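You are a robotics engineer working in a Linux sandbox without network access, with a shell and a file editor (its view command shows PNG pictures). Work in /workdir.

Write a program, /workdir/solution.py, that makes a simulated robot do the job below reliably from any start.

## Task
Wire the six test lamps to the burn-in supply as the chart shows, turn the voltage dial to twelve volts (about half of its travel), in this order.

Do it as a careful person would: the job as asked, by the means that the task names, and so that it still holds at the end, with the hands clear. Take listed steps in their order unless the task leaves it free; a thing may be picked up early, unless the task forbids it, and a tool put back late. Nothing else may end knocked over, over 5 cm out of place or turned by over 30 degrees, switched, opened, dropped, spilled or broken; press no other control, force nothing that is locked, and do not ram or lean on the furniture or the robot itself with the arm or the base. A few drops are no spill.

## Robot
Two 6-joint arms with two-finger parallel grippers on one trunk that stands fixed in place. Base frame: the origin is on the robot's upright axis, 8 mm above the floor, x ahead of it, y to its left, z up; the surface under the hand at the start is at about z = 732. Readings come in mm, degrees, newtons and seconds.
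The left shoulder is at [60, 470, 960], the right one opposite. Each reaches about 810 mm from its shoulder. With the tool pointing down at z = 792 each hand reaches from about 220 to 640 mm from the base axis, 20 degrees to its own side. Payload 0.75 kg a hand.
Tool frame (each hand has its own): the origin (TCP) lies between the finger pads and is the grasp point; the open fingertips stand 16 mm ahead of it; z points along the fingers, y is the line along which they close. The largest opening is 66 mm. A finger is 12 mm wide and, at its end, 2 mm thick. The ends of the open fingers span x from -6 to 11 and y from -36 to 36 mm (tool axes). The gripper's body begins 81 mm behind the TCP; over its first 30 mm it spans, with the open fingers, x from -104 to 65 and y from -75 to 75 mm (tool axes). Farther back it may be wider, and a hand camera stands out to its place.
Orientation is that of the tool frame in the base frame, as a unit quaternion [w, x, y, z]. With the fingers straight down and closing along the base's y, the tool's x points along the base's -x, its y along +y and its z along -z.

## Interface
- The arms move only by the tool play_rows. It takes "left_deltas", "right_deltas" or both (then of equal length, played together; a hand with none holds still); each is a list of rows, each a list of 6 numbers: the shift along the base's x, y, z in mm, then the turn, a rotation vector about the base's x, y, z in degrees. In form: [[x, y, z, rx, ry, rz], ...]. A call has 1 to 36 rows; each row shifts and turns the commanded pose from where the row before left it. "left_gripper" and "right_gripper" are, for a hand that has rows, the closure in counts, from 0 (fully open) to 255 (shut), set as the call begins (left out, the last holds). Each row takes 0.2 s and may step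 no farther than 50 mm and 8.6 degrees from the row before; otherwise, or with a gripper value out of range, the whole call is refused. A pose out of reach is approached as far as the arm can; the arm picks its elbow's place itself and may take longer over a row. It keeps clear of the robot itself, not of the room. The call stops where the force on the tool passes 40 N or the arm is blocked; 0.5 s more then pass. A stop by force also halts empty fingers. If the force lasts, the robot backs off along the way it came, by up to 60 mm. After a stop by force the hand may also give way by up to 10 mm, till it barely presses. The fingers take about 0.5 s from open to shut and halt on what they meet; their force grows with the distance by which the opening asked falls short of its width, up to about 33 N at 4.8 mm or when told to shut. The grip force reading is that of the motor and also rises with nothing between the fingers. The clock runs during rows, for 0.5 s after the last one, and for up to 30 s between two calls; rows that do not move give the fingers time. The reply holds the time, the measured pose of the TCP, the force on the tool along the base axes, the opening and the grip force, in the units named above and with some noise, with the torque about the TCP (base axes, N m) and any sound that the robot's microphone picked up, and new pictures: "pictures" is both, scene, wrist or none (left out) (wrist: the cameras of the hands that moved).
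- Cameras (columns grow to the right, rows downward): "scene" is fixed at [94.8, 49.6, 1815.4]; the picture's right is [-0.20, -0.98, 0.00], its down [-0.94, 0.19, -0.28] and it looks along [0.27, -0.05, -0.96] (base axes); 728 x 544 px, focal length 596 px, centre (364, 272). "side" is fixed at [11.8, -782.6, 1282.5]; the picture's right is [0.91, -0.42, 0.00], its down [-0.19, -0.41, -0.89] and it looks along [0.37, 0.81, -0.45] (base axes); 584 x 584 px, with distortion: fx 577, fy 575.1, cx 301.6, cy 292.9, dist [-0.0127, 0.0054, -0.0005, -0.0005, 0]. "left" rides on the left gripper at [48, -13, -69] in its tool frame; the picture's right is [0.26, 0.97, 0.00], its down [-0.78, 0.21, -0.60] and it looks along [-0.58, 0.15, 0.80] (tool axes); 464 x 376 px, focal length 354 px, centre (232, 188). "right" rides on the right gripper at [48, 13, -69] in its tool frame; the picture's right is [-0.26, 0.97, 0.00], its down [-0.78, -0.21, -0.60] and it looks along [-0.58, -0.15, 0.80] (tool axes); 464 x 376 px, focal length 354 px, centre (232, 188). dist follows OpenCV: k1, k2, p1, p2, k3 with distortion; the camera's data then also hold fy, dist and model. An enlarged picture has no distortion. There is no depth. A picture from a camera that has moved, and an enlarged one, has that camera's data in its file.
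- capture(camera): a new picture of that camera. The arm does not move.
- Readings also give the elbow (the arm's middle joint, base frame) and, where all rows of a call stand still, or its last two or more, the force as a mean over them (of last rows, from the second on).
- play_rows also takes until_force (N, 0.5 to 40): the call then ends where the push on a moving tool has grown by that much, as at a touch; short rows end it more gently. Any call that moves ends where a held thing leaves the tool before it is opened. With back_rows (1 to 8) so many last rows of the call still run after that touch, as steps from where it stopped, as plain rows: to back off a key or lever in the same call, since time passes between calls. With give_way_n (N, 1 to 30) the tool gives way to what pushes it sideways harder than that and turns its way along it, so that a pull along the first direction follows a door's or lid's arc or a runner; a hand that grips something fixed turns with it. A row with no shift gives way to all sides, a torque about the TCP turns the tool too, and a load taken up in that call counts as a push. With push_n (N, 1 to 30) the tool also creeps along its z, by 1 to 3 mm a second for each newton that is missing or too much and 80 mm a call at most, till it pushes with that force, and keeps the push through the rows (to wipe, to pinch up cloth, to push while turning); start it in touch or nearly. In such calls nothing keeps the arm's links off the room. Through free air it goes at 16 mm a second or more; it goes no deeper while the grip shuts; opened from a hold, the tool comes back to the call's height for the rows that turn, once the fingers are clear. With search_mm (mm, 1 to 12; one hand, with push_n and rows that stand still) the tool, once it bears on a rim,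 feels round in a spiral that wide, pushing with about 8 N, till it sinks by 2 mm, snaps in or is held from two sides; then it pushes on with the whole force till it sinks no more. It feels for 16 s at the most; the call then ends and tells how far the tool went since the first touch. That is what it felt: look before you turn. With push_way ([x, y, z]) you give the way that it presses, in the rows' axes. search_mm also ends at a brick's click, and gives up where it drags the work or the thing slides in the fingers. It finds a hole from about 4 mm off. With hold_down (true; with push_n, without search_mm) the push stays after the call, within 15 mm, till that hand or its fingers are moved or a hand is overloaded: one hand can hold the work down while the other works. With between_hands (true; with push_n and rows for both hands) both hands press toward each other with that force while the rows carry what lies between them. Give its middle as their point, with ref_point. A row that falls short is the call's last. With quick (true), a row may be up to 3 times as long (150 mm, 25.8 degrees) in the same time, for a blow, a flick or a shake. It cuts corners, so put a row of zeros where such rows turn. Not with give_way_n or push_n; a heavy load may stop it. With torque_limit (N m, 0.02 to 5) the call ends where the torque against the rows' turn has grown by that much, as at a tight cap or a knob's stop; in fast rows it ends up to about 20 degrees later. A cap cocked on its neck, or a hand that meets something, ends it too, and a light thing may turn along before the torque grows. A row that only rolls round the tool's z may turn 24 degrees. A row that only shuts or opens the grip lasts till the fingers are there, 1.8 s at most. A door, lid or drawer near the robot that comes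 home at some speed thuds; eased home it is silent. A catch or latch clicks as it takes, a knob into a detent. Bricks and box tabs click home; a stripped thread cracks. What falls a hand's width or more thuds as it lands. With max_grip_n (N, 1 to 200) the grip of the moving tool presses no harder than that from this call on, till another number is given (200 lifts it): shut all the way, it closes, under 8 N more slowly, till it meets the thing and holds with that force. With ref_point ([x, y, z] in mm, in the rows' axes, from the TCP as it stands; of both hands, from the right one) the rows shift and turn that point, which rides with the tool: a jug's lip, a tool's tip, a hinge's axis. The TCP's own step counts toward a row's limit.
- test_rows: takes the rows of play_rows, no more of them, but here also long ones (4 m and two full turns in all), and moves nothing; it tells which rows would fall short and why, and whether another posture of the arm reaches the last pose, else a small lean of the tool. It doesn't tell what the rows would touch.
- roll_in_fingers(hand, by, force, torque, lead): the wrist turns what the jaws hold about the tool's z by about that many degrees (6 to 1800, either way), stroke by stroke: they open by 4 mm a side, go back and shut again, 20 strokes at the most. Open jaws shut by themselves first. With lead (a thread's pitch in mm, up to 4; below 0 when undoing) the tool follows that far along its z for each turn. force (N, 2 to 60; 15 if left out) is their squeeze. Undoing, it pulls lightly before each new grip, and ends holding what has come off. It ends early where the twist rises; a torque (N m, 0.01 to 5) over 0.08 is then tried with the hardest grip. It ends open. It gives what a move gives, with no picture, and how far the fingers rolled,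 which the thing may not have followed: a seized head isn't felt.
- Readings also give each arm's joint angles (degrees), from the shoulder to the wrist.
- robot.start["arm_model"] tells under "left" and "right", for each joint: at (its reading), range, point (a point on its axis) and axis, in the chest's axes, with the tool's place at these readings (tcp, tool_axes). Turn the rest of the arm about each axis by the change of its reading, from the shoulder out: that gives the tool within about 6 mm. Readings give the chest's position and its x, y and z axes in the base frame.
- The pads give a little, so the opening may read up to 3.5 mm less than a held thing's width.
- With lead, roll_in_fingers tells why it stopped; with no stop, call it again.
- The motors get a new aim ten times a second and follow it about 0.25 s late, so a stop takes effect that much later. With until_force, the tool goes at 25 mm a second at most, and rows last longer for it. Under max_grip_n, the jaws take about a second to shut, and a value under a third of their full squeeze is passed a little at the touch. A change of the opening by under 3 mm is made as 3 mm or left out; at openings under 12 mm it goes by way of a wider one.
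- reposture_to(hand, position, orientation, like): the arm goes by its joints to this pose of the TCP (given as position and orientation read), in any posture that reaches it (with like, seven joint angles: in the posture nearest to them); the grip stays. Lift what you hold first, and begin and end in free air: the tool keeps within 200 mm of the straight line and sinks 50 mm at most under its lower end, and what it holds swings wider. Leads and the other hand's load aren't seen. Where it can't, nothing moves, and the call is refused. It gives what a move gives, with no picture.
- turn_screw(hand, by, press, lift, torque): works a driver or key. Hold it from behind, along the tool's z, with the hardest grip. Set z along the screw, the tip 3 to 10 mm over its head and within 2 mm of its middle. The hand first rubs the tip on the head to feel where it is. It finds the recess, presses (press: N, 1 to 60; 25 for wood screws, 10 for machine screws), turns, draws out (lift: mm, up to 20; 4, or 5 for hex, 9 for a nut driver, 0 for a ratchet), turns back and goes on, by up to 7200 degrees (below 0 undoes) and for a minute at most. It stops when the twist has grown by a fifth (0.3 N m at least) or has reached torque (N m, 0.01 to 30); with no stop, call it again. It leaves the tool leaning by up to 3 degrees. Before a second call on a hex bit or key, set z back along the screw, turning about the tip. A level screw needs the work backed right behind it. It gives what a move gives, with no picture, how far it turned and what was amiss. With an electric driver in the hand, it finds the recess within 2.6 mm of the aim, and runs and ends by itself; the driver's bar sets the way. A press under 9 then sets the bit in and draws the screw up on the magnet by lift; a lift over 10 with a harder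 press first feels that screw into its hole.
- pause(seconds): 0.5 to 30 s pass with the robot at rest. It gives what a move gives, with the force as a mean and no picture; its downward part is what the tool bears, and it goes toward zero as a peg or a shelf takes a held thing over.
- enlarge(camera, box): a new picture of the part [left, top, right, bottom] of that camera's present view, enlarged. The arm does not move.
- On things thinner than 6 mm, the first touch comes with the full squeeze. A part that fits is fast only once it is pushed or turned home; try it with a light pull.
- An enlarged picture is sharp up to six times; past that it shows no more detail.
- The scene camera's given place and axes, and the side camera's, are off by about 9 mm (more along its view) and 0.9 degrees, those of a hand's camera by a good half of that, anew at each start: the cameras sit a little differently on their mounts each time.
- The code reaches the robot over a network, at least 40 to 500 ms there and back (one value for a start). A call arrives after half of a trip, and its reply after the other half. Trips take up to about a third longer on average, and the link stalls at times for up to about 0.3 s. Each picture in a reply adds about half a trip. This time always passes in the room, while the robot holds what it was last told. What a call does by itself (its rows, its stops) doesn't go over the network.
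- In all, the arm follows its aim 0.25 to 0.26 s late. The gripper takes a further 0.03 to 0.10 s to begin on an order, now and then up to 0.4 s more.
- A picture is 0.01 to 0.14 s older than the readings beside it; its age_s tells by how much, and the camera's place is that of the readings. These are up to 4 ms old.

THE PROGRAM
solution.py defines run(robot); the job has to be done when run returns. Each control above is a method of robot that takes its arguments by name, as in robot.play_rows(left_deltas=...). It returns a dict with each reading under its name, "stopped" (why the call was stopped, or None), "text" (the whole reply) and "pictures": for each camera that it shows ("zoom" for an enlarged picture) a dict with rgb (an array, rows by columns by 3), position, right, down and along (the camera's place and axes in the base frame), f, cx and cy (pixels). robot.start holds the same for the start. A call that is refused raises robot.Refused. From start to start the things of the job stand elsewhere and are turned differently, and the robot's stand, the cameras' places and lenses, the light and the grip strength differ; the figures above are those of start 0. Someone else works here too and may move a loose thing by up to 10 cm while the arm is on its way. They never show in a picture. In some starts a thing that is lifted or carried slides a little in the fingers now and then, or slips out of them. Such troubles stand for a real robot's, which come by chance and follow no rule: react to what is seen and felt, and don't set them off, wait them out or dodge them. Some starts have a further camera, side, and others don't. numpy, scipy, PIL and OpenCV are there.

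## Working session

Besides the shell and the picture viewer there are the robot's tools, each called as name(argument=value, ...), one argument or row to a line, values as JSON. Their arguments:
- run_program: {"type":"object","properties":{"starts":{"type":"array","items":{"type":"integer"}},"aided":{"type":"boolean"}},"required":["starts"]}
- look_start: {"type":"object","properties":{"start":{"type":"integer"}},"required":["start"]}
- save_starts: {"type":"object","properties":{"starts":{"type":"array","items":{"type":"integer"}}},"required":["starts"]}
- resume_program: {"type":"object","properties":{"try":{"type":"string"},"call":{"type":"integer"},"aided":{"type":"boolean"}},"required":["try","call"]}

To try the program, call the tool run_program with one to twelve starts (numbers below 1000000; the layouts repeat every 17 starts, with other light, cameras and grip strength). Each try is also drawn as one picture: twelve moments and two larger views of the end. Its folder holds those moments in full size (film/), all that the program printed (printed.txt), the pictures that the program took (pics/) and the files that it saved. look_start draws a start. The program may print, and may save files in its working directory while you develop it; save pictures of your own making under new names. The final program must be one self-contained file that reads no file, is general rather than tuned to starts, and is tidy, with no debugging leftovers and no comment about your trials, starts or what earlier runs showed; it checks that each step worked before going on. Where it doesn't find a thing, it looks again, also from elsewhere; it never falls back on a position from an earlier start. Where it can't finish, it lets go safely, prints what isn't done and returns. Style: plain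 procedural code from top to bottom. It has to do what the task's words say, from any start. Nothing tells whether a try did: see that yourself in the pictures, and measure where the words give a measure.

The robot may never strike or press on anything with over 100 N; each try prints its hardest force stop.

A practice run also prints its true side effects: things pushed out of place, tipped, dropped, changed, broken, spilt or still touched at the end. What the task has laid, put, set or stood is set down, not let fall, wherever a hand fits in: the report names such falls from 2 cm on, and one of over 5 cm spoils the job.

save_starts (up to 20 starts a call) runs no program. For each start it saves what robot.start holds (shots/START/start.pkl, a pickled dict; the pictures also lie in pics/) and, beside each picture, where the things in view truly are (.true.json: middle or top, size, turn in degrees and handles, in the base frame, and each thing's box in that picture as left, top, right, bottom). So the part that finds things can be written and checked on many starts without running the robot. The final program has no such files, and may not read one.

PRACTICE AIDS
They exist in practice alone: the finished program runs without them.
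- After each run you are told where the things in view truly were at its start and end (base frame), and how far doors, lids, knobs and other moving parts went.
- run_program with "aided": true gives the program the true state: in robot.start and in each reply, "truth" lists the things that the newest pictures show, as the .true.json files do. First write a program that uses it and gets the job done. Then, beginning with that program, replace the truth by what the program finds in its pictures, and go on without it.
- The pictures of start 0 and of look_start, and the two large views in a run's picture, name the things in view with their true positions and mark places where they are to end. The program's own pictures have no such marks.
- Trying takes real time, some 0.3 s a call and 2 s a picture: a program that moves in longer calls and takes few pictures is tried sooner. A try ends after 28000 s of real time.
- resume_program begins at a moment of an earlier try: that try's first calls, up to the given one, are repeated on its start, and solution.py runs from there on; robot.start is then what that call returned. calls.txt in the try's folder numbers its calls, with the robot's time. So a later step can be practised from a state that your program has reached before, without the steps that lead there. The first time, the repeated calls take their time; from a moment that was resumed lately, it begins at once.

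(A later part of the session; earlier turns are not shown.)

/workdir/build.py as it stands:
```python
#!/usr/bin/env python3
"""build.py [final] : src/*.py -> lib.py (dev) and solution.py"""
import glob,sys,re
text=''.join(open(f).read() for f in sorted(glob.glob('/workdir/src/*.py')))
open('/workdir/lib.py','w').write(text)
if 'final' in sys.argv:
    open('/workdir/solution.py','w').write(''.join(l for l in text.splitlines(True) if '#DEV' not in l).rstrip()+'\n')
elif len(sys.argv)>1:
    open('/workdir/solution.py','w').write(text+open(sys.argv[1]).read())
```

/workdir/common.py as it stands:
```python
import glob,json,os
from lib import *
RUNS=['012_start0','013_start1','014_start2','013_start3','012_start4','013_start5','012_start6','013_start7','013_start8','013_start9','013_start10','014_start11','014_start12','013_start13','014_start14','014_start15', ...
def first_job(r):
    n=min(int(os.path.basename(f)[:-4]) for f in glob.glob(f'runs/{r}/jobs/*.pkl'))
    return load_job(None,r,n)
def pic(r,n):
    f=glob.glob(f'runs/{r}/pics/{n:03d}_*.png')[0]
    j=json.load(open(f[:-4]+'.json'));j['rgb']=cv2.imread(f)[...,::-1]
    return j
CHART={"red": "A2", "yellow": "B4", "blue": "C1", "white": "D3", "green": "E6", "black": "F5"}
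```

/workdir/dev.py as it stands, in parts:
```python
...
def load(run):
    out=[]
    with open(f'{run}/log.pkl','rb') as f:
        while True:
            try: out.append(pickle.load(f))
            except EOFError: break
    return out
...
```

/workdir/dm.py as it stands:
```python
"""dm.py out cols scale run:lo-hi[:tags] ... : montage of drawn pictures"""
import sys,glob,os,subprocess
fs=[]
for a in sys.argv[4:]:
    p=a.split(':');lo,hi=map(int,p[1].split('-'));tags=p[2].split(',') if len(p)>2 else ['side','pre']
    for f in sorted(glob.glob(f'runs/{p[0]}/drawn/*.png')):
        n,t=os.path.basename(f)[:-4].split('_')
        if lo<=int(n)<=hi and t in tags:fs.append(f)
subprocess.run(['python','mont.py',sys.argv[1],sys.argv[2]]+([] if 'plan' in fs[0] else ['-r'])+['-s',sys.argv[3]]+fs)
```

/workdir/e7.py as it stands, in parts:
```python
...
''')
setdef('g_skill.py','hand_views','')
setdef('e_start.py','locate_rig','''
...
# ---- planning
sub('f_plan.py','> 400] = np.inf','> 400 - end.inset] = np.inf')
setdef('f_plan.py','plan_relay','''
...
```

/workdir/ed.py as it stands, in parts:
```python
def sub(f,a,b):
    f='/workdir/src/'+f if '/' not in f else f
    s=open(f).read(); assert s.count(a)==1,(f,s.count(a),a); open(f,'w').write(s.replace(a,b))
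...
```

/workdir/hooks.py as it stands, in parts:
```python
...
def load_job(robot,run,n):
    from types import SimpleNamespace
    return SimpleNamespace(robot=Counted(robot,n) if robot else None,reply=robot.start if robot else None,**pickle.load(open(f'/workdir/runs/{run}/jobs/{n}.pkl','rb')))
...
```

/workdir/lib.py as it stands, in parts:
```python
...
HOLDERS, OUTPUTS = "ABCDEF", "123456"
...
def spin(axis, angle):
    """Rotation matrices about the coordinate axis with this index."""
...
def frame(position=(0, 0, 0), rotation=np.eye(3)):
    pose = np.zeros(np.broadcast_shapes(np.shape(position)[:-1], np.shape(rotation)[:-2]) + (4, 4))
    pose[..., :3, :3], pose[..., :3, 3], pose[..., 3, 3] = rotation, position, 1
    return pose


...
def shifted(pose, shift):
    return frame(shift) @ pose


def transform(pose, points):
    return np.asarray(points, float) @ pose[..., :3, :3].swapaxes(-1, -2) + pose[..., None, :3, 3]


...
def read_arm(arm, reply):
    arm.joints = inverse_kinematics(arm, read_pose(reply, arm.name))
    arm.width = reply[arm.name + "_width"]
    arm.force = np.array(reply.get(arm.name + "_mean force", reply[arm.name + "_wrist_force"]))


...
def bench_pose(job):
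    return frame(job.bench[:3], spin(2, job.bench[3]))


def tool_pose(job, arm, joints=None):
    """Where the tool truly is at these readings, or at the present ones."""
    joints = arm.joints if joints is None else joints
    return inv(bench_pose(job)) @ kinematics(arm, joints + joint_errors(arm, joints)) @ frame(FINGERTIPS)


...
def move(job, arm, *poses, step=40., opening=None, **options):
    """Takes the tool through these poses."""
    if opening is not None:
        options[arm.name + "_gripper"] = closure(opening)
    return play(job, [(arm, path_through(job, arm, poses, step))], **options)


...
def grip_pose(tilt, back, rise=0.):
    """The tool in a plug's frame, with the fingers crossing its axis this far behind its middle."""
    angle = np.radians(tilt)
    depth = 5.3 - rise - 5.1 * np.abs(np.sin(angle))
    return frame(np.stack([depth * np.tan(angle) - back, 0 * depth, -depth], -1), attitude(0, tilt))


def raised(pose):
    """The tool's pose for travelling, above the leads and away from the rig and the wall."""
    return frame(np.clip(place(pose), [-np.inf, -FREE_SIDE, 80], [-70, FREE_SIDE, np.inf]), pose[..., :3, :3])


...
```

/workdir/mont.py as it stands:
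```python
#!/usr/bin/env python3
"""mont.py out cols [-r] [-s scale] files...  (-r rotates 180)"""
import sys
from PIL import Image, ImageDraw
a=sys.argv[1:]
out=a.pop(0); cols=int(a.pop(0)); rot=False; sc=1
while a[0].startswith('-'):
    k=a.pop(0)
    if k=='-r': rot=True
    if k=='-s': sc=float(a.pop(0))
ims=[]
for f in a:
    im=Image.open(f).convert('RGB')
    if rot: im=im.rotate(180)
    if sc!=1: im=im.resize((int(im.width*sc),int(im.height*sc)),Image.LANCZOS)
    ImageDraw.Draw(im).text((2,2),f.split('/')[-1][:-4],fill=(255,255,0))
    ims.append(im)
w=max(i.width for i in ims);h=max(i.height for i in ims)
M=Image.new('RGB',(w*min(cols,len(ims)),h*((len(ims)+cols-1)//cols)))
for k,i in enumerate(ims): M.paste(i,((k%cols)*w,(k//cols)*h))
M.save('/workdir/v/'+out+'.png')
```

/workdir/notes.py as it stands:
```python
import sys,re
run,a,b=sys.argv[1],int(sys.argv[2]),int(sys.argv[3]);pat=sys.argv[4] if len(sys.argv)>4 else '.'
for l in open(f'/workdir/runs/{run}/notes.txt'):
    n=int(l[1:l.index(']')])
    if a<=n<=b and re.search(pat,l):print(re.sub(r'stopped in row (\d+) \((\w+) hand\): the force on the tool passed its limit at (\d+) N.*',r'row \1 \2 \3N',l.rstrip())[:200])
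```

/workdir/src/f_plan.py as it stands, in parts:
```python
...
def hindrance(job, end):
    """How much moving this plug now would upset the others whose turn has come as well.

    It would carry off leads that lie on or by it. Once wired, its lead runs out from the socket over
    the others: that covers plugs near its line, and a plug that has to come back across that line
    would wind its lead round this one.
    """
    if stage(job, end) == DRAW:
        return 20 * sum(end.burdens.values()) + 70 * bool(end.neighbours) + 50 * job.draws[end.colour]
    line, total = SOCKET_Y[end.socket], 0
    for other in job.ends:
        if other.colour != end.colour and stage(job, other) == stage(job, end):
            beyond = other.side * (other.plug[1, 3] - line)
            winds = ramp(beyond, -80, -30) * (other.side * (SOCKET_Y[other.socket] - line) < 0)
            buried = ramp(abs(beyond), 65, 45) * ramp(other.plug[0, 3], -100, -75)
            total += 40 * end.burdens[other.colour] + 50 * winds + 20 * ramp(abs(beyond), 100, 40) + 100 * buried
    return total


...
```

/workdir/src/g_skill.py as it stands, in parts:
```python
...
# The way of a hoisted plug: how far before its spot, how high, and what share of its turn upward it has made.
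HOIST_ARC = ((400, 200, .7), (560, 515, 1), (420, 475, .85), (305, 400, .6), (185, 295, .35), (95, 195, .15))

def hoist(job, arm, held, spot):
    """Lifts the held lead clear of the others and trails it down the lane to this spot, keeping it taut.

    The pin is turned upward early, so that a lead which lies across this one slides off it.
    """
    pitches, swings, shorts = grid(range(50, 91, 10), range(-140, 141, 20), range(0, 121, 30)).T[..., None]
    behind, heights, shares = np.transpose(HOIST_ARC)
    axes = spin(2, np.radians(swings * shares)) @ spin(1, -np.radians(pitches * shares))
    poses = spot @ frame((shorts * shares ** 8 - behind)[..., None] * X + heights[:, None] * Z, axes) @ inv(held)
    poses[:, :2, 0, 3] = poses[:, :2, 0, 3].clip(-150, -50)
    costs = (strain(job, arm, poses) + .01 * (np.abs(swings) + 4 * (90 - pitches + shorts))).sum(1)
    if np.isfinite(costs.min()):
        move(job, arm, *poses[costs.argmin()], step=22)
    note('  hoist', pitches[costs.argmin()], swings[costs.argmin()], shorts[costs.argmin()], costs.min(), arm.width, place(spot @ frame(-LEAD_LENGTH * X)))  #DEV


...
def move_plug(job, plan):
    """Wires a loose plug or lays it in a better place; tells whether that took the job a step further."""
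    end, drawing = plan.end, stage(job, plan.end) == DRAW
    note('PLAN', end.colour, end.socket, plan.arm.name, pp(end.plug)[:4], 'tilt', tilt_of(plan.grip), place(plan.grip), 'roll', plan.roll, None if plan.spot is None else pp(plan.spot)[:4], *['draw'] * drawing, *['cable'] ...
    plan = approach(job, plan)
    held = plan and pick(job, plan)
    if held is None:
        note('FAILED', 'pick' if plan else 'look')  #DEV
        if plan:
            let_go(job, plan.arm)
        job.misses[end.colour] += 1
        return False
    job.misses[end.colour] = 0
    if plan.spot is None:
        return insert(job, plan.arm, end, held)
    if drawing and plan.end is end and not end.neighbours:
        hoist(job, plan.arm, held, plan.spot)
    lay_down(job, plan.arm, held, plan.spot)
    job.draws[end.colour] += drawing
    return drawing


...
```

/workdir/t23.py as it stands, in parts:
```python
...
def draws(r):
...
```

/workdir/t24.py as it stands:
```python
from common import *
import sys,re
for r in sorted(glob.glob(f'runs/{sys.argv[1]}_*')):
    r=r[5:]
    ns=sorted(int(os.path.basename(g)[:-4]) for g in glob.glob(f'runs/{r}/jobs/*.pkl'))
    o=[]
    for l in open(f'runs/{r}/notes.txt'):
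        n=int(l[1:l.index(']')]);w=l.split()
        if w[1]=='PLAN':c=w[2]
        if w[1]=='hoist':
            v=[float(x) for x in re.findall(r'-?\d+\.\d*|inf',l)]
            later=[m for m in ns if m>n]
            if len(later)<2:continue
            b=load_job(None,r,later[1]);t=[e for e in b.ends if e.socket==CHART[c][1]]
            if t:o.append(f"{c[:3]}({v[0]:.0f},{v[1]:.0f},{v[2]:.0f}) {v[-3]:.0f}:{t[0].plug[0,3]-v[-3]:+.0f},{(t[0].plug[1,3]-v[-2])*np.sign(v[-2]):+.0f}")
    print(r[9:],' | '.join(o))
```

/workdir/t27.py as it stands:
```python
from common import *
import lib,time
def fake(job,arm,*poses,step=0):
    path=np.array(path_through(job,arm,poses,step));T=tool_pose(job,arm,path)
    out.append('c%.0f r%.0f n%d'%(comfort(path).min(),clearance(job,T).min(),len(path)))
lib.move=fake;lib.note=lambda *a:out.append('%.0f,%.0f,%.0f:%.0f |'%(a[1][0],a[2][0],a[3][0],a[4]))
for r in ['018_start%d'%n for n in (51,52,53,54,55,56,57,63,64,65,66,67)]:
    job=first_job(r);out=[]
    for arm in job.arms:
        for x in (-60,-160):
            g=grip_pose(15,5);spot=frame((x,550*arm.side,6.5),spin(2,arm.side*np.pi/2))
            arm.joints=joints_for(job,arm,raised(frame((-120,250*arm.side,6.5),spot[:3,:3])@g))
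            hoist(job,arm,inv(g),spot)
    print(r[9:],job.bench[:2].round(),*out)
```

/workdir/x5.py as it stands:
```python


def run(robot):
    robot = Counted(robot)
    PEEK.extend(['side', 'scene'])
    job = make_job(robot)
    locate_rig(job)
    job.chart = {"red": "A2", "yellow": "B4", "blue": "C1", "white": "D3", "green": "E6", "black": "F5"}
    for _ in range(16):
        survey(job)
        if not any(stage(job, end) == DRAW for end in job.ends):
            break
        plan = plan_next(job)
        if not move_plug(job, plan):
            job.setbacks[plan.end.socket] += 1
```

View /workdir/v/a.png

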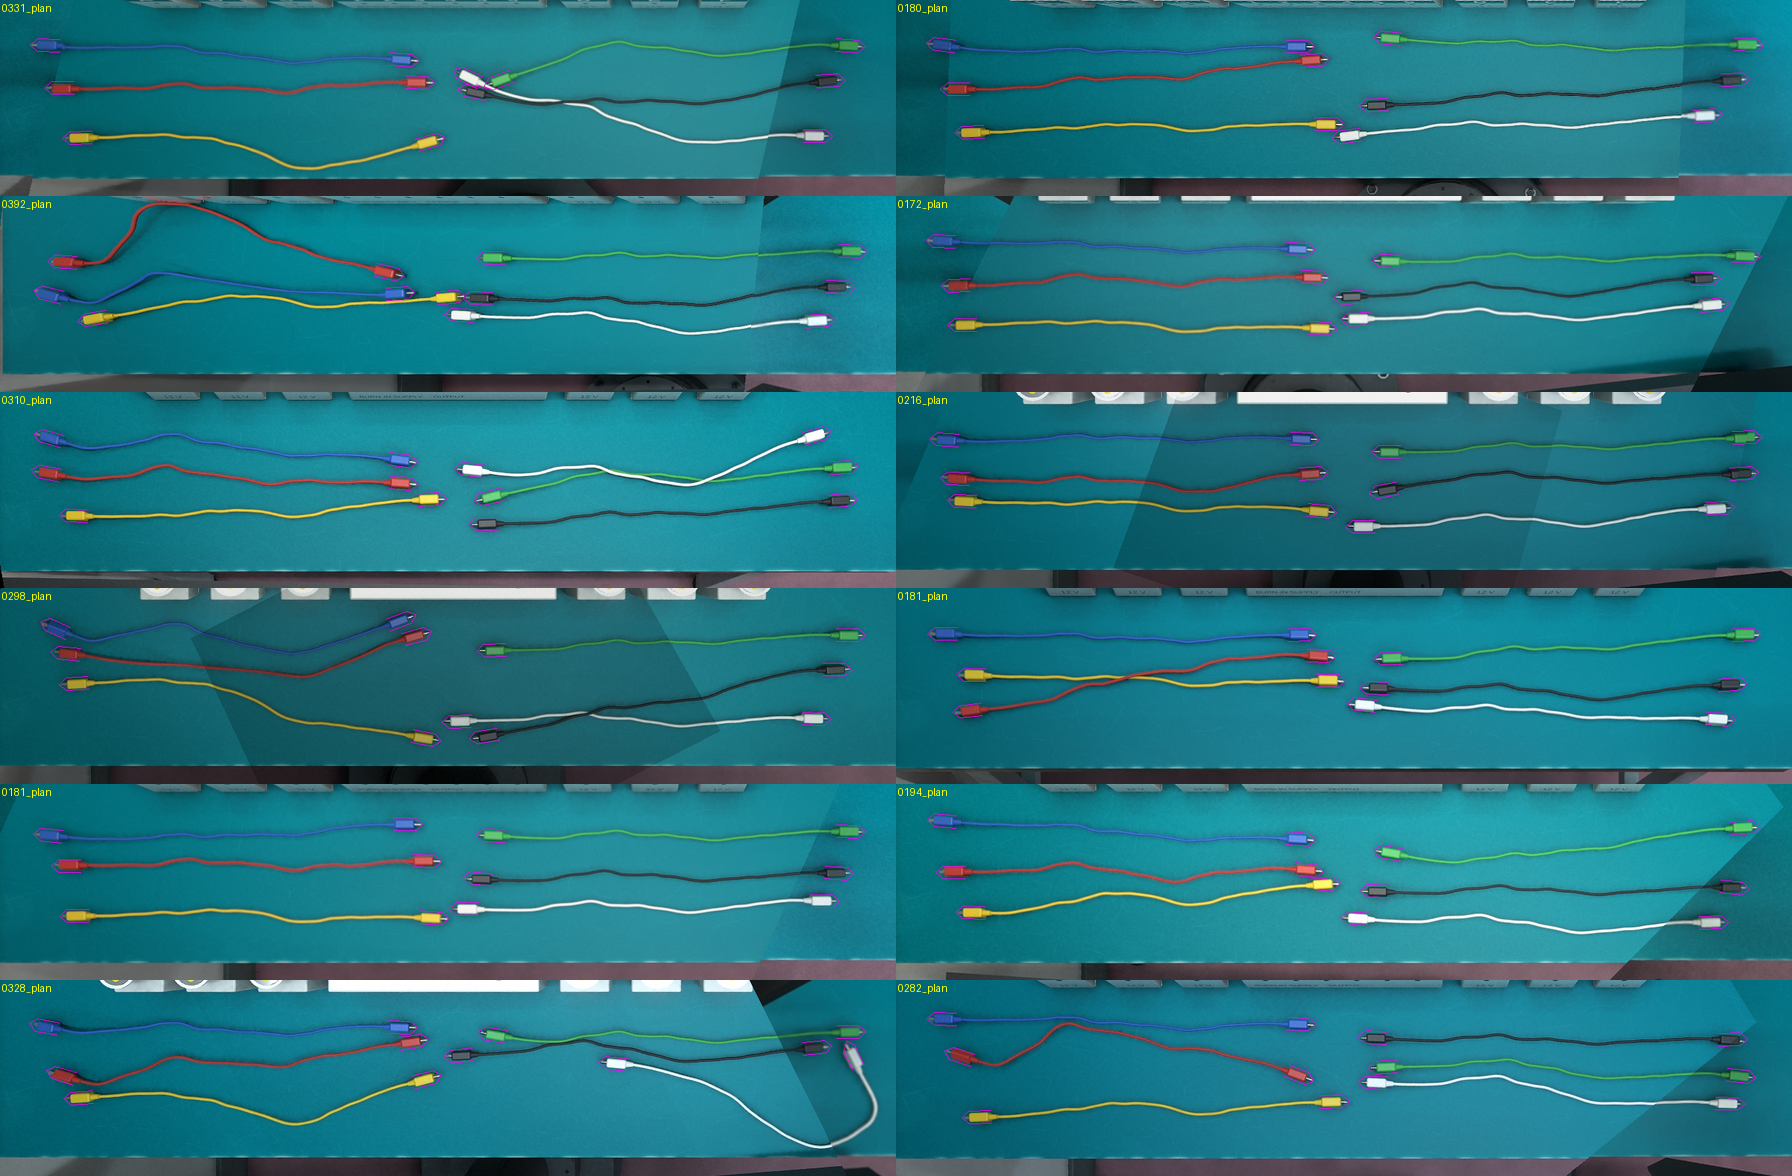

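```bash
cd /workdir && python t24.py 022 | sed 's/(90,/(/g; s/,0)/)/g' | grep -E '^(51|53|66|67|55|54)'; python dm.py a 3 0.5 022_start66:0-330:plan 022_start67:110-330:plan 022_start51:100-330:plan
```

```text
51 red(-100) -98:-11,-9 | blu(70,-100) -55:-20,-8 | whi(100) -168:+16,-11 | gre(80) -55:-55,-7 | yel(70,-120) -168:-25,+5 | whi(100) -59:-99,+14 | bla(100) -53:-72,-12 | bla(80) -157:+27,-8 | gre(80) -55:-45,-6 | gre(80) -55:-39,-5 | whi(120) -168:+74,+9
53 whi(120) -165:+25,-5 | red(-100) -110:-7,-8 | blu(80,-120) -56:-8,-7 | gre(80) -65:-13,-9 | yel(-120) -79:-49,-9 | bla(100) -125:-20,-8 | bla(100) -115:-18,-8 | whi(120) -165:+5,-5 | red(-80) -107:+0,-3 | blu(-100) -56:-64,-10 | bla(100) -115:-20,-8 | blu(-100) -63:-49,-3
54 whi(60,120) -162:-3,-5 | gre(100) -58:-24,-9 | red(-80) -98:-8,-9 | bla(100) -122:-12,-5 | yel(-80) -158:-21,-10
55 yel(-100) -110:-52,-8 | bla(100) -162:-16,-10 | blu(80,-120) -55:-34,-8 | blu(-80) -55:-33,-6 | whi(100) -62:-44,+15 | gre(100) -60:-27,-11 | red(-80) -122:-4,-12 | gre(100) -60:-21,-7 | yel(-120) -165:+22,-7 | red(-80) -122:+3,-7 | gre(100) -60:-22,-8 | whi(120) -133:+25,+13
66 red(-80) -130:+31,-9 | gre(80) -82:+11,-12 | yel(-100) -138:+5,+11 | whi(100) -115:-43,-12 | blu(-100) -55:+1,-7 | whi(100) -115:-51,-6 | blu(-100) -55:-2,-7 | whi(100) -115:-53,-7 | blu(-100) -55:-2,-5 | red(-100) -98:+24,-5
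67 whi(100) -165:+30,-8 | red(-80) -98:-20,-8 | blu(-80) -45:-8,-9 | gre(100) -62:-6,-10 | yel(80,-140) -168:+4,-6 | red(-80) -95:-27,-1 | gre(100) -62:-8,-7 | red(-80) -95:-35,+8 | gre(100) -73:-8,-9
```

View /workdir/v/a.png

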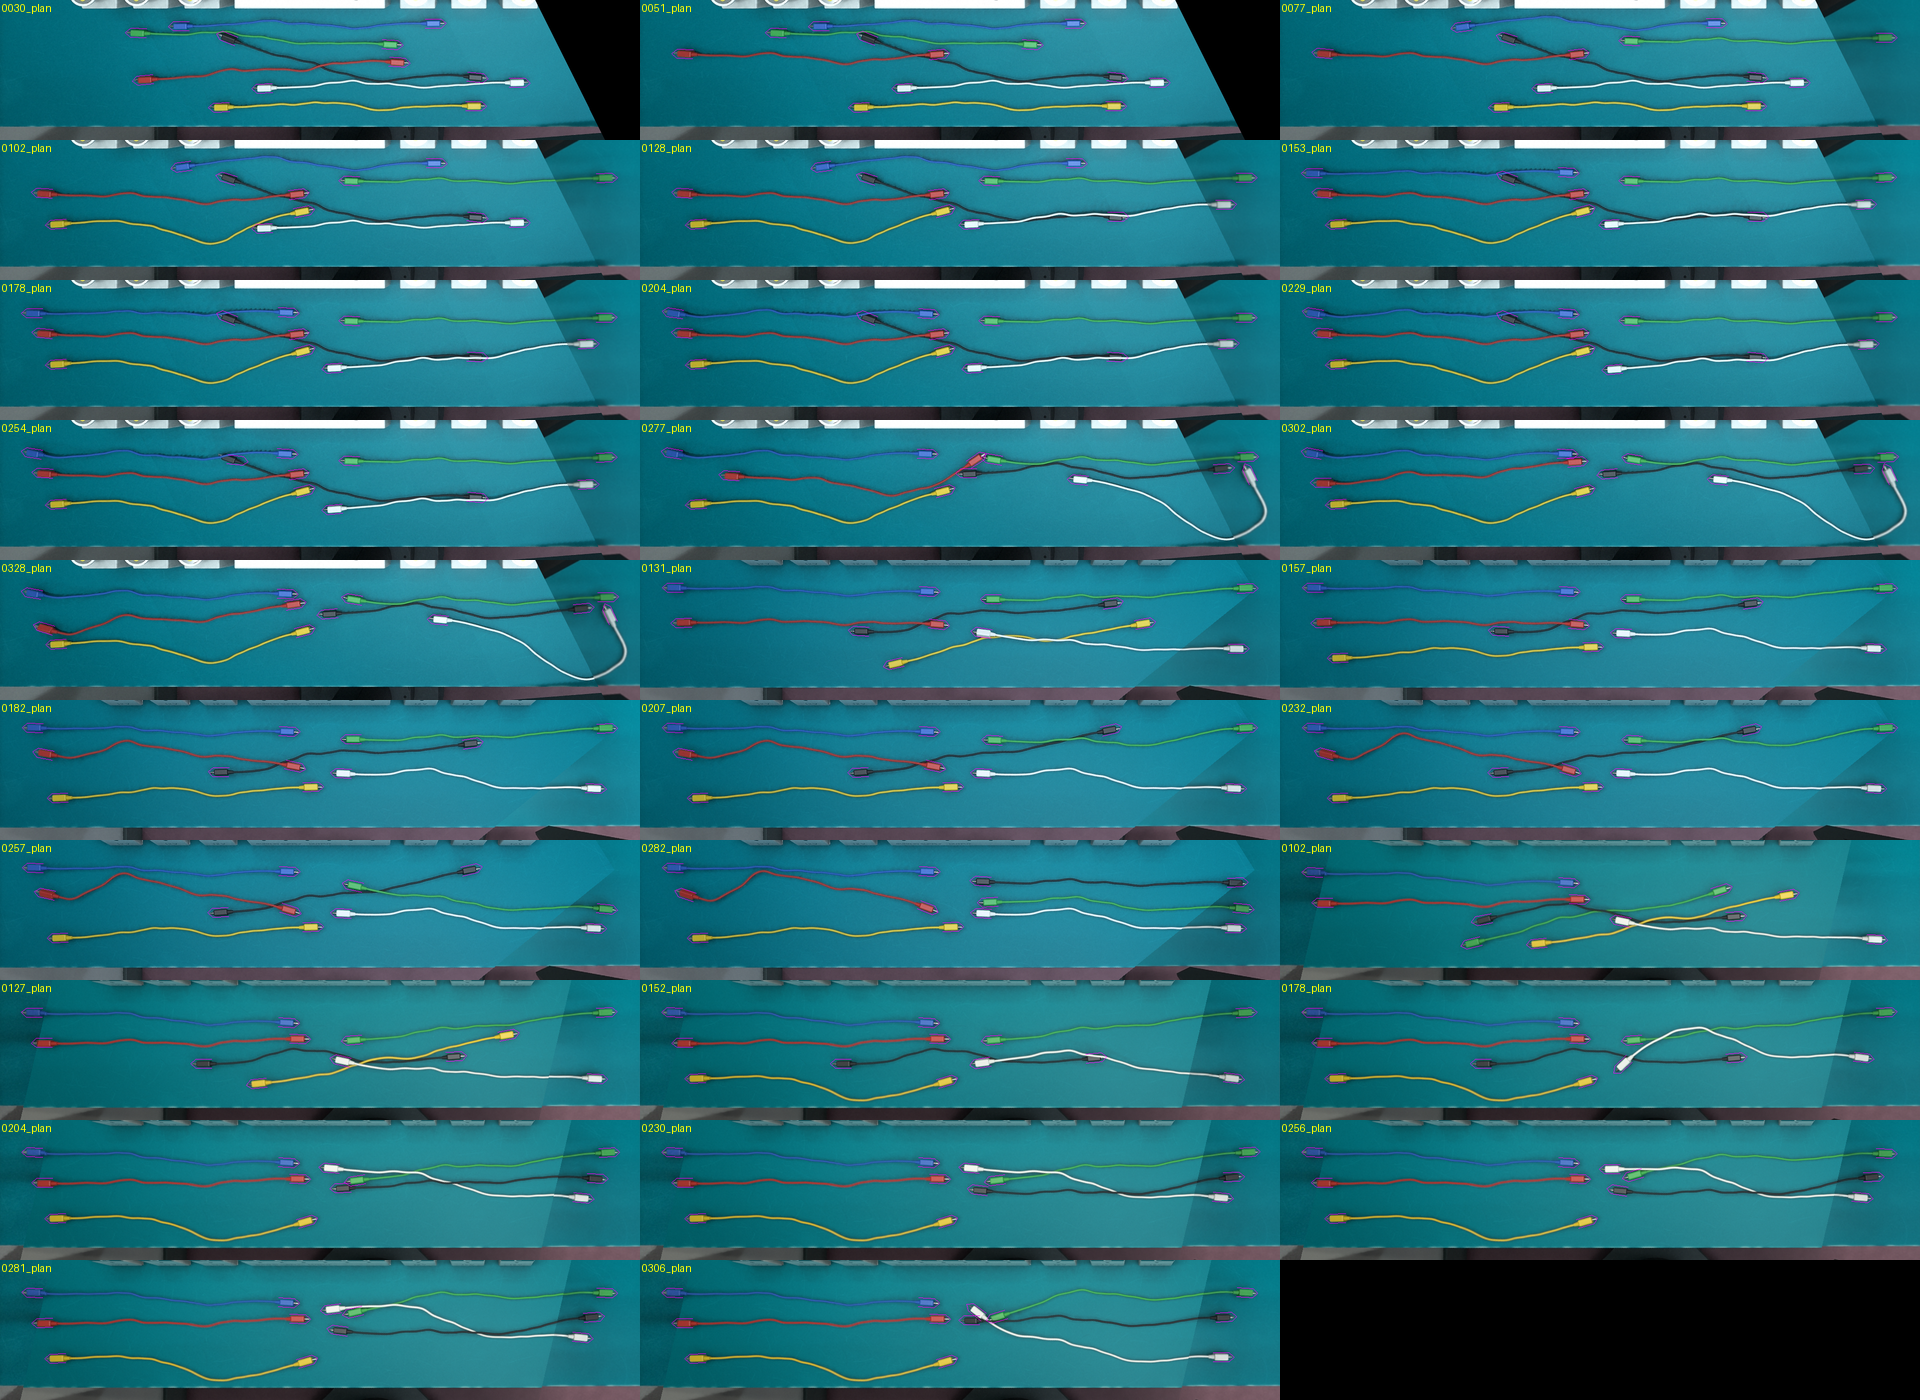

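```bash
cd /workdir && python notes.py 022_start66 100 125 'PLAN|width|hoist'; ls runs/022_start66/jobs | tr '\n' ' '; python - <<'E'
import json,glob
j=json.load(open(glob.glob('/workdir/shots/0/pics/*side.true.json')[0]));print(str(j)[:600])
E
cat > x6.py <<'E'


def run(robot):
    job = load_job(robot, '022_start66', 125)
    for arm in job.arms:
        read_arm(arm, robot.start); arm.lead = np.zeros(6)
    arm = job.arms[1]
    tool = tool_pose(job, arm)
    up = raised(shifted(tool, 22 * Z))
    move(job, arm, shifted(tool, 22 * Z), up, step=20)
    g = grip_pose(20, 5)
    spot = frame((-95, -530, 6.5), spin(2, -np.pi / 2))
    def P(b, h, s): return spot @ frame((-b, 0, h), spin(2, np.radians(100 * s)) @ spin(1, -np.radians(90 * s))) @ g
    def look(n):
        for _ in range(n):
            r = job.robot.capture(camera='side')
            import pickle; pickle.dump(r['truth'], open('truth.pkl', 'ab'))
            pickle.dump(r.get('time_s'), open('truth.pkl', 'ab'))
    move(job, arm, P(400, 200, .7), P(540, 515, 1), step=22); look(2)
    move(job, arm, P(540, 555, 1), step=6); look(16)
E
python build.py x6.py
```

```text
[102] PLAN white D right [-155.4 -393.6 6.5 -90.1] tilt 25.00 [-3.5 0. -3.1] roll 0 [-115. -530. 6.5 -90. ] draw
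[111] width 11.90
[114] hoist [90.] [100.] [0.] 6.01 11.90 [-115. -35. 6.5]
121.pkl 146.pkl 171.pkl 197.pkl 222.pkl 247.pkl 27.pkl 270.pkl 295.pkl 321.pkl 48.pkl 70.pkl 95.pkl {'time_s': 0.0, 'things': [{'name': 'red lead', 'centre': [380.0, 93.0, 735.0], 'corners': [[389.0, 322.0, 739.0], [389.0, 322.0, 739.0], [372.0, -136.0, 739.0], [372.0, -136.0, 739.0]], 'top_z': 739.0, 'box': [243, 273, 334, 385]}, {'name': 'red plug', 'centre': [390.0, 344.0, 739.0], 'size': [13.0, 13.0, 48.0], 'yaw': -97.0, 'tilt': 90, 'foot_top_z': [732.0, 745.0], 'box': [236, 265, 245, 275]}, {'name': 'red plug', 'centre': [370.0, -158.0, 739.0], 'size': [13.0, 13.0, 48.0], 'yaw': -35.0, 'tilt': 90, 'foot_top_z': [732.0, 745.0], 'box': [333, 385, 348, 404]}, {'name': 'yellow lead', 'centr
```

```bash
cd /workdir && sed -i "s/'022_start66', 125/'022_start66', 121/" x6.py && python build.py x6.py
```

```text
(no output)
```

resume_program(
  try="022_start66",
  call=111,
  aided=true,
)

```text
start 66: the program ran to its end; ended at 293 s after 21 calls; force stops 0; side effects: bi white lead b is still touched; picture: runs/023_start66/film.png
truly, at the start (base frame, mm): red lead middle [343.0, 60.0, 735.0]; red plug middle [343.0, 312.0, 738.0], turned -81.0 degrees; red plug middle [338.0, -191.0, 738.0], turned -68.0 degrees; yellow lead middle [258.0, -86.0, 734.0]; yellow plug middle [276.0, 165.0, 738.0], turned -67.0 degrees; yellow plug middle [240.0, -337.0, 738.0], turned -61.0 degrees; blue lead middle [427.0, -18.0, 734.0]; blue plug middle [444.0, 234.0, 738.0], turned -76.0 degrees; blue plug middle [410.0, -269.0, 738.0], turned -77.0 degrees; white lead middle [294.0, -175.0, 734.0]; white plug middle [308.0, 77.0, 738.0], turned -89.0 degrees; white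 plug middle [280.0, -426.0, 738.0], turned -56.0 degrees; green lead middle [406.0, 70.0, 734.0]; green plug middle [437.0, 320.0, 738.0], turned -95.0 degrees; green plug middle [375.0, -180.0, 738.0], turned -53.0 degrees; black lead middle [332.0, -97.0, 734.0]
truly, at the end (base frame, mm): red lead middle [382.0, 258.0, 734.0]; red plug middle [410.0, 508.0, 738.0], turned 44.0 degrees; red plug middle [370.0, 7.0, 738.0], turned -89.0 degrees; yellow lead middle [319.0, 240.0, 734.0]; yellow plug middle [348.0, 486.0, 738.0], turned -118.0 degrees; yellow plug middle [335.0, -2.0, 738.0], turned -58.0 degrees; blue lead middle [429.0, -21.0, 734.0]; blue plug middle [442.0, 229.0, 738.0], turned -73.0 degrees; blue plug middle [410.0, -271.0, 738.0], turned -77.0 degrees; white lead middle [366.0, -25.0, 1040.0]; white plug middle [363.0, -21.0, 787.0], turned 5.0 degrees; white plug middle [370.0, -25.0, 1292.0], turned -174.0 degrees; green lead middle [368.0, -355.0, 734.0]; green plug middle [388.0, -104.0, 738.0], turned 81.0 degrees; black lead middle [332.0, -97.0, 734.0]; black plug middle [412.0, 140.0, 738.0], turned 53.0 degrees
```

```bash
cd /workdir && cat > t28.py <<'E'
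from common import *
import sys,pickle
job=load_job(None,'022_start66',121);f=open(f'runs/{sys.argv[1]}/truth.pkl','rb')
try:
    while 1:
        t=pickle.load(f);tm=pickle.load(f)
        th=t['things'] if isinstance(t,dict) else t
        print(tm,[(transform(inv(bench_pose(job)),[x['centre']])[0].round().tolist(),x['yaw'],x.get('tilt')) for x in th if x['name']=='white plug'])
except EOFError:pass
E
python t28.py 023_start66; tail -22 runs/023_start66/calls.txt | awk '{printf "%s ", $2}'
```

```text
None [([-165.0, 113.0, 19.0], 7.0, 30), ([-88.0, 23.0, 505.0], -174.0, 172)]
None [([-165.0, 113.0, 19.0], 7.0, 30), ([-88.0, 23.0, 505.0], -174.0, 172)]
None [([-111.0, 37.0, 55.0], 5.0, 4), ([-93.0, 17.0, 559.0], -174.0, 174)]
None [([-109.0, 33.0, 54.0], 5.0, 4), ([-93.0, 17.0, 559.0], -174.0, 174)]
None [([-106.0, 29.0, 54.0], 5.0, 3), ([-93.0, 17.0, 559.0], -174.0, 174)]
None [([-105.0, 27.0, 54.0], 5.0, 3), ([-93.0, 17.0, 559.0], -174.0, 174)]
None [([-103.0, 24.0, 54.0], 5.0, 3), ([-93.0, 17.0, 559.0], -174.0, 174)]
None [([-102.0, 23.0, 54.0], 5.0, 3), ([-93.0, 17.0, 559.0], -174.0, 174)]
None [([-102.0, 21.0, 54.0], 5.0, 2), ([-93.0, 17.0, 559.0], -174.0, 174)]
None [([-101.0, 20.0, 54.0], 5.0, 2), ([-93.0, 17.0, 559.0], -174.0, 174)]
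None [([-101.0, 20.0, 54.0], 5.0, 2), ([-93.0, 17.0, 559.0], -174.0, 174)]
None [([-101.0, 20.0, 54.0], 5.0, 2), ([-93.0, 17.0, 559.0], -174.0, 174)]
None [([-101.0, 20.0, 54.0], 5.0, 2), ([-93.0, 17.0, 559.0], -174.0, 174)]
None [([-101.0, 20.0, 54.0], 5.0, 2), ([-93.0, 17.0, 559.0], -174.0, 174)]
None [([-101.0, 20.0, 54.0], 5.0, 2), ([-93.0, 17.0, 559.0], -174.0, 174)]
None [([-101.0, 20.0, 54.0], 5.0, 2), ([-93.0, 17.0, 559.0], -174.0, 174)]
None [([-101.0, 20.0, 54.0], 5.0, 2), ([-93.0, 17.0, 559.0], -174.0, 174)]
None [([-101.0, 20.0, 54.0], 5.0, 2), ([-93.0, 17.0, 559.0], -174.0, 174)]
272.9 275.1 282.2 282.5 282.9 286.2 286.4 286.8 287.2 287.6 288.0 288.4 288.8 289.2 289.6 290.0 290.4 290.8 291.2 291.5 291.9 292.3 
```

```bash
cd /workdir && cat > e.py <<'E'
from ed import *
G='g_skill.py';F='f_plan.py'
sub(G,'''HOIST_ARC = ((400, 200, .7), (560, 515, 1), (420, 475, .85), (305, 400, .6), (185, 295, .35), (95, 195, .15))''',
'''HOIST_ARC = ((400, 200, .7), (550, 555, 1), (535, 515, 1), (420, 475, .85), (305, 400, .6), (185, 295, .35),
             (95, 195, .15))''')
sub(G,'''    poses[:, :2, 0, 3] = poses[:, :2, 0, 3].clip(-150, -50)''','''    poses[:, :3, 0, 3] = poses[:, :3, 0, 3].clip(-165, -50)''')
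sub(G,'''    if np.isfinite(costs.min()):
        move(job, arm, *poses[costs.argmin()], step=22)
''','''    up, down = np.split(poses[costs.argmin()], [2])
    if np.isfinite(costs.min()) and not move(job, arm, *up, step=22):
        job.robot.pause(seconds=2.5)
        move(job, arm, *down, step=22)
''')
sub(G,''' and not end.neighbours:''',':')
sub(F,'''        return 20 * sum(end.burdens.values()) + 70 * bool(end.neighbours) + 50 * job.draws[end.colour]''',
'''        blocking = any(end.colour in other.neighbours for other in job.ends if other.socket in HOLDERS)
        repeated = job.draws[end.colour] * (30 if blocking else 100)
        return 20 * sum(end.burdens.values()) + 150 * bool(end.neighbours) + repeated''')
E
python e.py; python build.py x5.py; sed -i 's/^lib.move=fake;/lib.move=fake;import types;/; s/job=first_job(r);out=\[\]/job=first_job(r);out=[];job.robot=types.SimpleNamespace(pause=lambda seconds:0)/; s/^    out.append(.c%.0f r%.0f n%d.%(comfort(path).min(),clearance(job,T).min(),len(path)))/    out.append("c%.0f"%comfort(path).min());arm.joints=path[-1]/' t27.py; python t27.py; python notes.py 022_start53 205 216;  python notes.py 022_start59 86 100 | cut -c1-170
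```

```text
51 [478. -31.] c20 c28 90,-100,0:7 | c30 c18 90,-100,0:7 | c11 c18 90,80,0:7 | c25 c18 90,100,0:7 |
52 [475.  44.] c27 c25 90,-80,0:6 | c23 c12 90,-80,0:7 | c28 c30 90,120,0:8 | c28 c20 90,120,0:8 |
53 [450. -32.] c24 c27 90,-100,0:7 | c28 c14 90,-100,0:7 | c17 c19 90,80,0:6 | c24 c14 90,100,0:8 |
54 [468.  -9.] c15 c24 90,-80,0:6 | c28 c19 90,-80,0:6 | c22 c22 90,100,0:7 | c22 c17 90,120,0:8 |
55 [453.  25.] c15 c20 90,-80,0:6 | c28 c15 90,-100,0:7 | c30 c29 90,100,0:7 | c29 c16 90,100,0:7 |
56 [486. -23.] c30 c37 90,-100,0:7 | c18 c16 90,-80,0:6 | c25 c23 90,100,0:7 | c25 c18 90,120,0:8 |
57 [490.  74.] c36 c34 90,-80,0:6 | c29 c22 90,-80,0:6 | c14 c23 90,120,0:9 | c16 c17 90,120,0:8 |
63 [518.  26.] c32 c32 90,-100,0:7 | c31 c20 90,-100,0:7 | c25 c32 90,100,0:7 | c34 c31 90,100,0:7 |
64 [562.  59.] c29 c38 90,-100,0:7 | c20 c20 90,-80,0:6 | c10 c11 90,120,0:11 | c25 c32 90,100,0:7 |
65 [483. 116.] c27 c25 90,-80,0:6 | c18 c18 90,-100,0:7 | c15 c21 90,120,0:9 | c28 c27 90,120,0:8 |
66 [463. -49.] c26 c33 90,-100,0:7 | c30 c22 90,-100,0:7 | c19 c19 90,80,0:6 | c27 c14 90,100,0:7 |
67 [526.  23.] c31 c34 90,-100,0:7 | c19 c12 90,-80,0:7 | c19 c27 90,100,0:7 | c30 c26 90,100,0:7 |
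[208] survey  missing 0 5
[208] ranks yellowB*B:17/50 whiteD*D:25/50
[208] PLAN yellow B left [-164.8 503.1 6.5 98.8] tilt 20.00 [-3.7 0. -3.6] roll 0 [-175. 570. 6.5 92. ] draw
[209] STOPPED stopped in row 7 (left hand): the arm was blocked; the commanded pose is now the measured one
[209] FAILED look
[86] survey  missing 0 3
[86] ranks yellowB*B:34/0 blueC*C:43/0
[86] PLAN yellow B left [-219.3 198.1 6.5 90.6] tilt 15.00 [-3.9 0. -4. ] roll 28 [-125. 530. 6.5 92. ] draw
[88] rig left 37 37 [-0.6 1.2 0.3] [4.7 3.6 5.4]
[88] side [86.3 86.7 86. -6.2 -4.1] [-2.4 -1.8 0.3 -2.3 3.3 -6.7]
[90] both [92.4 92.7] [-0.2 0.1 0.1 1.5 -0.1 -5.8] 6.83 1
[93] at [ 0. -0.3 1. -0.1 -0.1 -0.1] 22.70
[94] STOPPED row 1 left 40N
[96] width 0.00
[96] FAILED pick
```

```bash
cd /workdir && cat > t29.py <<'E'
from common import *
import sys,pickle
r,lo,hi=sys.argv[1],int(sys.argv[2]),int(sys.argv[3])
f=open(f'runs/{r}/log.pkl','rb')
try:
    while 1:
        d=pickle.load(f)
        if lo<=d['n']<=hi:
            R=d['reply']
            for a in('left','right'):
                if a+'_deltas' in d['args']:print(d['n'],a,len(d['args'][a+'_deltas']),R[a+'_position'],R[a+'_joint angles'],R[a+'_elbow'],R[a+'_wrist_force'],R['stopped'])
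            if R['stopped']:print(np.array([v for k,v in d['args'].items() if 'deltas' in k][0]))
except EOFError:pass
E
python t29.py 022_start53 205 210; grep -A1 '^\[209' runs/022_start53/texts.txt | cut -c1-500
```

```text
205 left 29 [334.7, 362.6, 1013.2] [7.2, -8.7, 0.0, 111.7, 21.3, 83.5, 73.2] [73.1, 468.1, 1266.0] [-9.8, 1.1, -3.9] None
205 right 29 [324.3, -415.3, 1025.1] [-6.1, -12.7, 0.0, 114.4, 24.5, 87.6, 70.7] [51.9, -468.9, 1266.1] [-0.1, 0.5, 5.9] None
208 left 30 [33.2, 169.4, 1060.4] [94.3, -10.1, 0.0, 101.2, 1.2, 90.1, 4.3] [60.1, 463.9, 1265.9] [2.3, 9.3, -6.3] None
208 right 30 [31.5, -169.3, 1057.2] [94.6, -10.1, 0.0, 101.8, 1.2, 89.3, 4.7] [60.0, -464.2, 1265.9] [1.4, -10.7, -5.7] None
209 left 16 [121.5, 288.2, 996.3] [70.3, -33.8, 0.0, 132.8, 1.1, 77.3, 5.6] [20.0, 581.2, 1242.1] [1.7, 6.5, -5.1] stopped in row 7 (left hand): the arm was blocked; the commanded pose is now the measured one
[[ 20.3  30.   -7.6  -2.6   0.4   6.3]
 [ 19.7  25.1 -15.2  -0.9  -0.2   5.7]
 [ 19.   25.1 -15.2  -0.9  -0.2   5.7]
 [ 19.   25.1 -15.2  -0.8  -0.4   5.4]
 [ 19.   25.1 -15.1  -0.7  -0.6   5.7]
 [ 26.6  12.9 -21.6   1.2   0.3   5.7]
 [ 28.4  17.8 -14.8  -0.7  -0.6   5.8]
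 [ 27.2  25.6 -14.8  -0.4  -0.8   5.8]
 [ 21.9  30.8 -14.8  -0.3  -0.9   5.8]
 [ 14.9  32.2 -14.8  -0.1  -0.9   5.8]
 [  8.5  30.  -14.8   0.1  -1.    5.8]
 [  3.9  26.3 -14.8   0.3  -0.9   5.8]
 [ -0.8  -0.9 -24.9  -0.3  -0.   -0.3]
 [ -0.7  -2.  -24.8  -0.1   0.   -0.4]
 [  0.    0.    0.    0.    0.    0. ]
 [  0.    0.    0.    0.    0.    0. ]]
210 left 8 [29.3, 167.1, 1056.8] [95.8, -9.8, 0.0, 101.6, -0.1, 89.1, 5.3] [59.2, 463.0, 1266.0] [1.9, 10.7, -7.3] None
210 right 8 [31.0, -172.5, 1063.4] [95.5, -11.7, 0.0, 102.3, 0.1, 89.0, 5.5] [60.0, -473.1, 1266.3] [0.1, 11.3, 4.7] None
[209] ['the left upper arm leant on something, up to 15 N', 'stops so far: 1', 'stopped in row 7 (left hand): the arm was blocked; the commanded pose is now the measured one']
[210] ['the left upper arm leant on something, up to 7 N', 'stops so far: 1']
```

```bash
cd /workdir && grep -H "leant" runs/01[5-9]*/texts.txt runs/02*/texts.txt | sed 's/runs.//; s/.texts.txt//' | cut -c1-120; cat runs/018*/texts.txt runs/022*/texts.txt | sed 's/^\[[0-9]*\] //; s/[0-9.]\+/N/g' | tr ',' '\n' | tr -d "[]'" | sed 's/^ //' | grep -v '^-\?N$' | sort | uniq -c | sort -rn | head -20
```

```text
016_start34:[126] ['the left upper arm leant on something, up to 20 N', 'stops so far: 1', 'stopped in row 9 (left hand)
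016_start34:[127] ['the left upper arm leant on something, up to 13 N', 'stops so far: 1']
016_start34:[132] ['the left upper arm leant on something, up to 15 N', 'stops so far: 2', 'stopped in row 10 (left hand
016_start34:[133] ['the left upper arm leant on something, up to 14 N', 'stops so far: 2']
018_start51:[203] ['the left upper arm leant on something, up to 43 N', 'hardest press of base, trunk or arm so far: 41 
018_start51:[204] ['the left upper arm leant on something, up to 17 N', 'hardest press of base, trunk or arm so far: 41 
022_start53:[209] ['the left upper arm leant on something, up to 15 N', 'stops so far: 1', 'stopped in row 7 (left hand)
022_start53:[210] ['the left upper arm leant on something, up to 7 N', 'stops so far: 1']
022_start53:[393] ['the left upper arm leant on something, up to 8 N', 'stops so far: 1']
   3370 stops so far: N
   2707 the hardest at N N
    877 trunk or arm so far: N N
    877 hardest press of base
    142 heard: snap
     25 stopped in row N (right hand): the force on the tool passed its limit at N N (the readings are from after the stop); the commanded pose is now the measured one
     13 stopped in row N (left hand): the force on the tool passed its limit at N N (the readings are from after the stop); the commanded pose is now the measured one
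     12 approached as far as the arm can: row N (row N: the arm would meet the robots body; short by N mm and N degrees)"
     12 "right hand out of reach
     11 heard: click
      5 up to N N
      5 the left upper arm leant on something
      2 stopped in row N (right hand): the arm was blocked; the commanded pose is now the measured one
      2 heard: pop
      1 thud
      1 stopped in row N (left hand): the arm was blocked; the commanded pose is now the measured one
      1 stopped in row N (left hand): the arm was blocked (upper arm on something outside); the commanded pose is now the measured one
      1 pop
      1 heard: thud
```

```bash
cd /workdir && grep -c "would meet" runs/018*/texts.txt runs/022*/texts.txt | grep -v ':0'; cat > t30.py <<'E'
from common import *
import sys,pickle
for r in sorted(glob.glob('runs/022_*')+glob.glob('runs/018_*'))+['runs/016_start34']:
    r=r[5:];job=first_job(r);f=open(f'runs/{r}/log.pkl','rb');E={'left':[],'right':[]};ev=[]
    try:
        while 1:
            d=pickle.load(f);R=d['reply']
            for a in E:E[a].append(np.r_[transform(inv(bench_pose(job)),[R[a+'_elbow']])[0],d['n']])
            if 'leant' in R['text']:ev.append((E['left'][-1].round(),R['left_joint angles'][:4]))
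    except EOFError:pass
    L,Rr=np.array(E['left']),np.array(E['right'])
    print(r,'yaw %.1f'%np.degrees(job.bench[3]),'sh',[transform(inv(bench_pose(job)),[a.shoulder])[0,1].round() for a in job.arms],L[L[:,1].argmax()].round(),Rr[Rr[:,1].argmin()].round(),*ev[::2])
E
python t30.py | sed 's/np.float64//g; s/array//g'
```

```text
runs/018_start51/texts.txt:12
018_start51 yaw -0.8 sh [(495.0), (-444.0)] [-450.  610.  492.  203.] [-439. -481.  512. 1407.] (([-450.,  610.,  492.,  203.]), [78.8, -33.7, 0.0, 133.4])
018_start52 yaw -1.9 sh [(412.0), (-527.0)] [-292.  462.  490.  208.] [-398. -528.  527.  827.]
018_start53 yaw -1.0 sh [(495.0), (-445.0)] [-324.  504.  508.  713.] [-244. -491.  481.  231.]
018_start54 yaw -6.4 sh [(431.0), (-503.0)] [-331.  470.  499.  469.] [-317. -511.  527.  573.]
018_start55 yaw 1.3 sh [(454.0), (-486.0)] [-206.  482.  470.   64.] [-235. -510.  475.  142.]
018_start56 yaw -6.2 sh [(444.0), (-490.0)] [-260.  485.  424.  122.] [-397. -502.  517.  550.]
018_start57 yaw -5.2 sh [(356.0), (-580.0)] [-284.  447.  438.  106.] [-392. -605.  513.  482.]
018_start63 yaw 3.3 sh [(470.0), (-469.0)] [-258.  506.  476.  161.] [-336. -497.  492.  516.]
018_start64 yaw 4.6 sh [(450.0), (-487.0)] [-323.  479.  494.  526.] [-349. -527.  458.  720.]
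018_start65 yaw 3.8 sh [(382.0), (-556.0)] [-290.  460.  500.  161.] [-462. -560.  531.   29.]
018_start66 yaw -4.6 sh [(485.0), (-452.0)] [-305.  505.  499.  719.] [-404. -524.  522.  151.]
018_start67 yaw 1.0 sh [(455.0), (-485.0)] [-329.  494.  500.  547.] [-246. -506.  430.  157.]
022_start51 yaw -0.7 sh [(496.0), (-444.0)] [-425.  499.  515.  273.] [-349. -489.  505.  231.]
022_start52 yaw -1.8 sh [(412.0), (-527.0)] [-234.  456.  453.  143.] [-399. -527.  527.   72.]
022_start53 yaw -1.0 sh [(495.0), (-445.0)] [-441.  606.  494.  209.] [-224. -491.  470.  121.] (([-441.,  606.,  494.,  209.]), [70.3, -33.8, 0.0, 132.8]) (([-422.,  494.,  517.,  393.]), [-2.5, -15.5, 0.0, 155.9])
022_start54 yaw -6.4 sh [(431.0), (-504.0)] [-275.  462.  467.   85.] [-381. -508.  529.  169.]
022_start55 yaw 1.4 sh [(454.0), (-485.0)] [-318.  485.  519.   96.] [-346. -511.  521.  247.]
022_start56 yaw -6.2 sh [(444.0), (-491.0)] [-268.  485.  430.   86.] [-391. -507.  516.  202.]
022_start59 yaw 1.8 sh [(396.0), (-544.0)] [-287.  477.  503.  277.] [-411. -547.  529.  100.]
022_start61 yaw -1.8 sh [(364.0), (-576.0)] [-250.  450.  431.  130.] [-428. -577.  528.  112.]
022_start64 yaw 4.6 sh [(450.0), (-487.0)] [-265.  468.  455.   92.] [-289. -497.  395.  169.]
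022_start65 yaw 3.9 sh [(382.0), (-556.0)] [-209.  447.  456.  157.] [-462. -559.  531.  161.]
022_start66 yaw -4.7 sh [(485.0), (-452.0)] [-310.  524.  498.  230.] [-405. -527.  520.  255.]
022_start67 yaw 1.0 sh [(454.0), (-485.0)] [-364.  497.  514.  208.] [-346. -518.  502.  233.]
016_start34 yaw -0.9 sh [(495.0), (-445.0)] [-490.  605.  499.  132.] [-304. -483.  504.  606.] (([-480.,  605.,  501.,  126.]), [64.9, -34.8, 0.0, 139.4]) (([-490.,  605.,  499.,  132.]), [60.8, -35.7, 0.0, 141.5])
```

```bash
cd /workdir && ls runs/022_start53/film | head -20; python mont.py a 3 -s 0.8 $(ls runs/022_start53/pics/*scene.png | head -1) $(ls runs/022_start53/pics/*side.png shots/2/pics/*side.png 2>/dev/null| head -1) $(ls runs/022_start53/film/* | head -1)
```

```text
00_0s.png
01_44s.png
02_99s.png
03_144s.png
04_236s.png
05_355s.png
06_544s.png
07_665s.png
08_783s.png
09_897s.png
10_1031s.png
11_1175s.png
```

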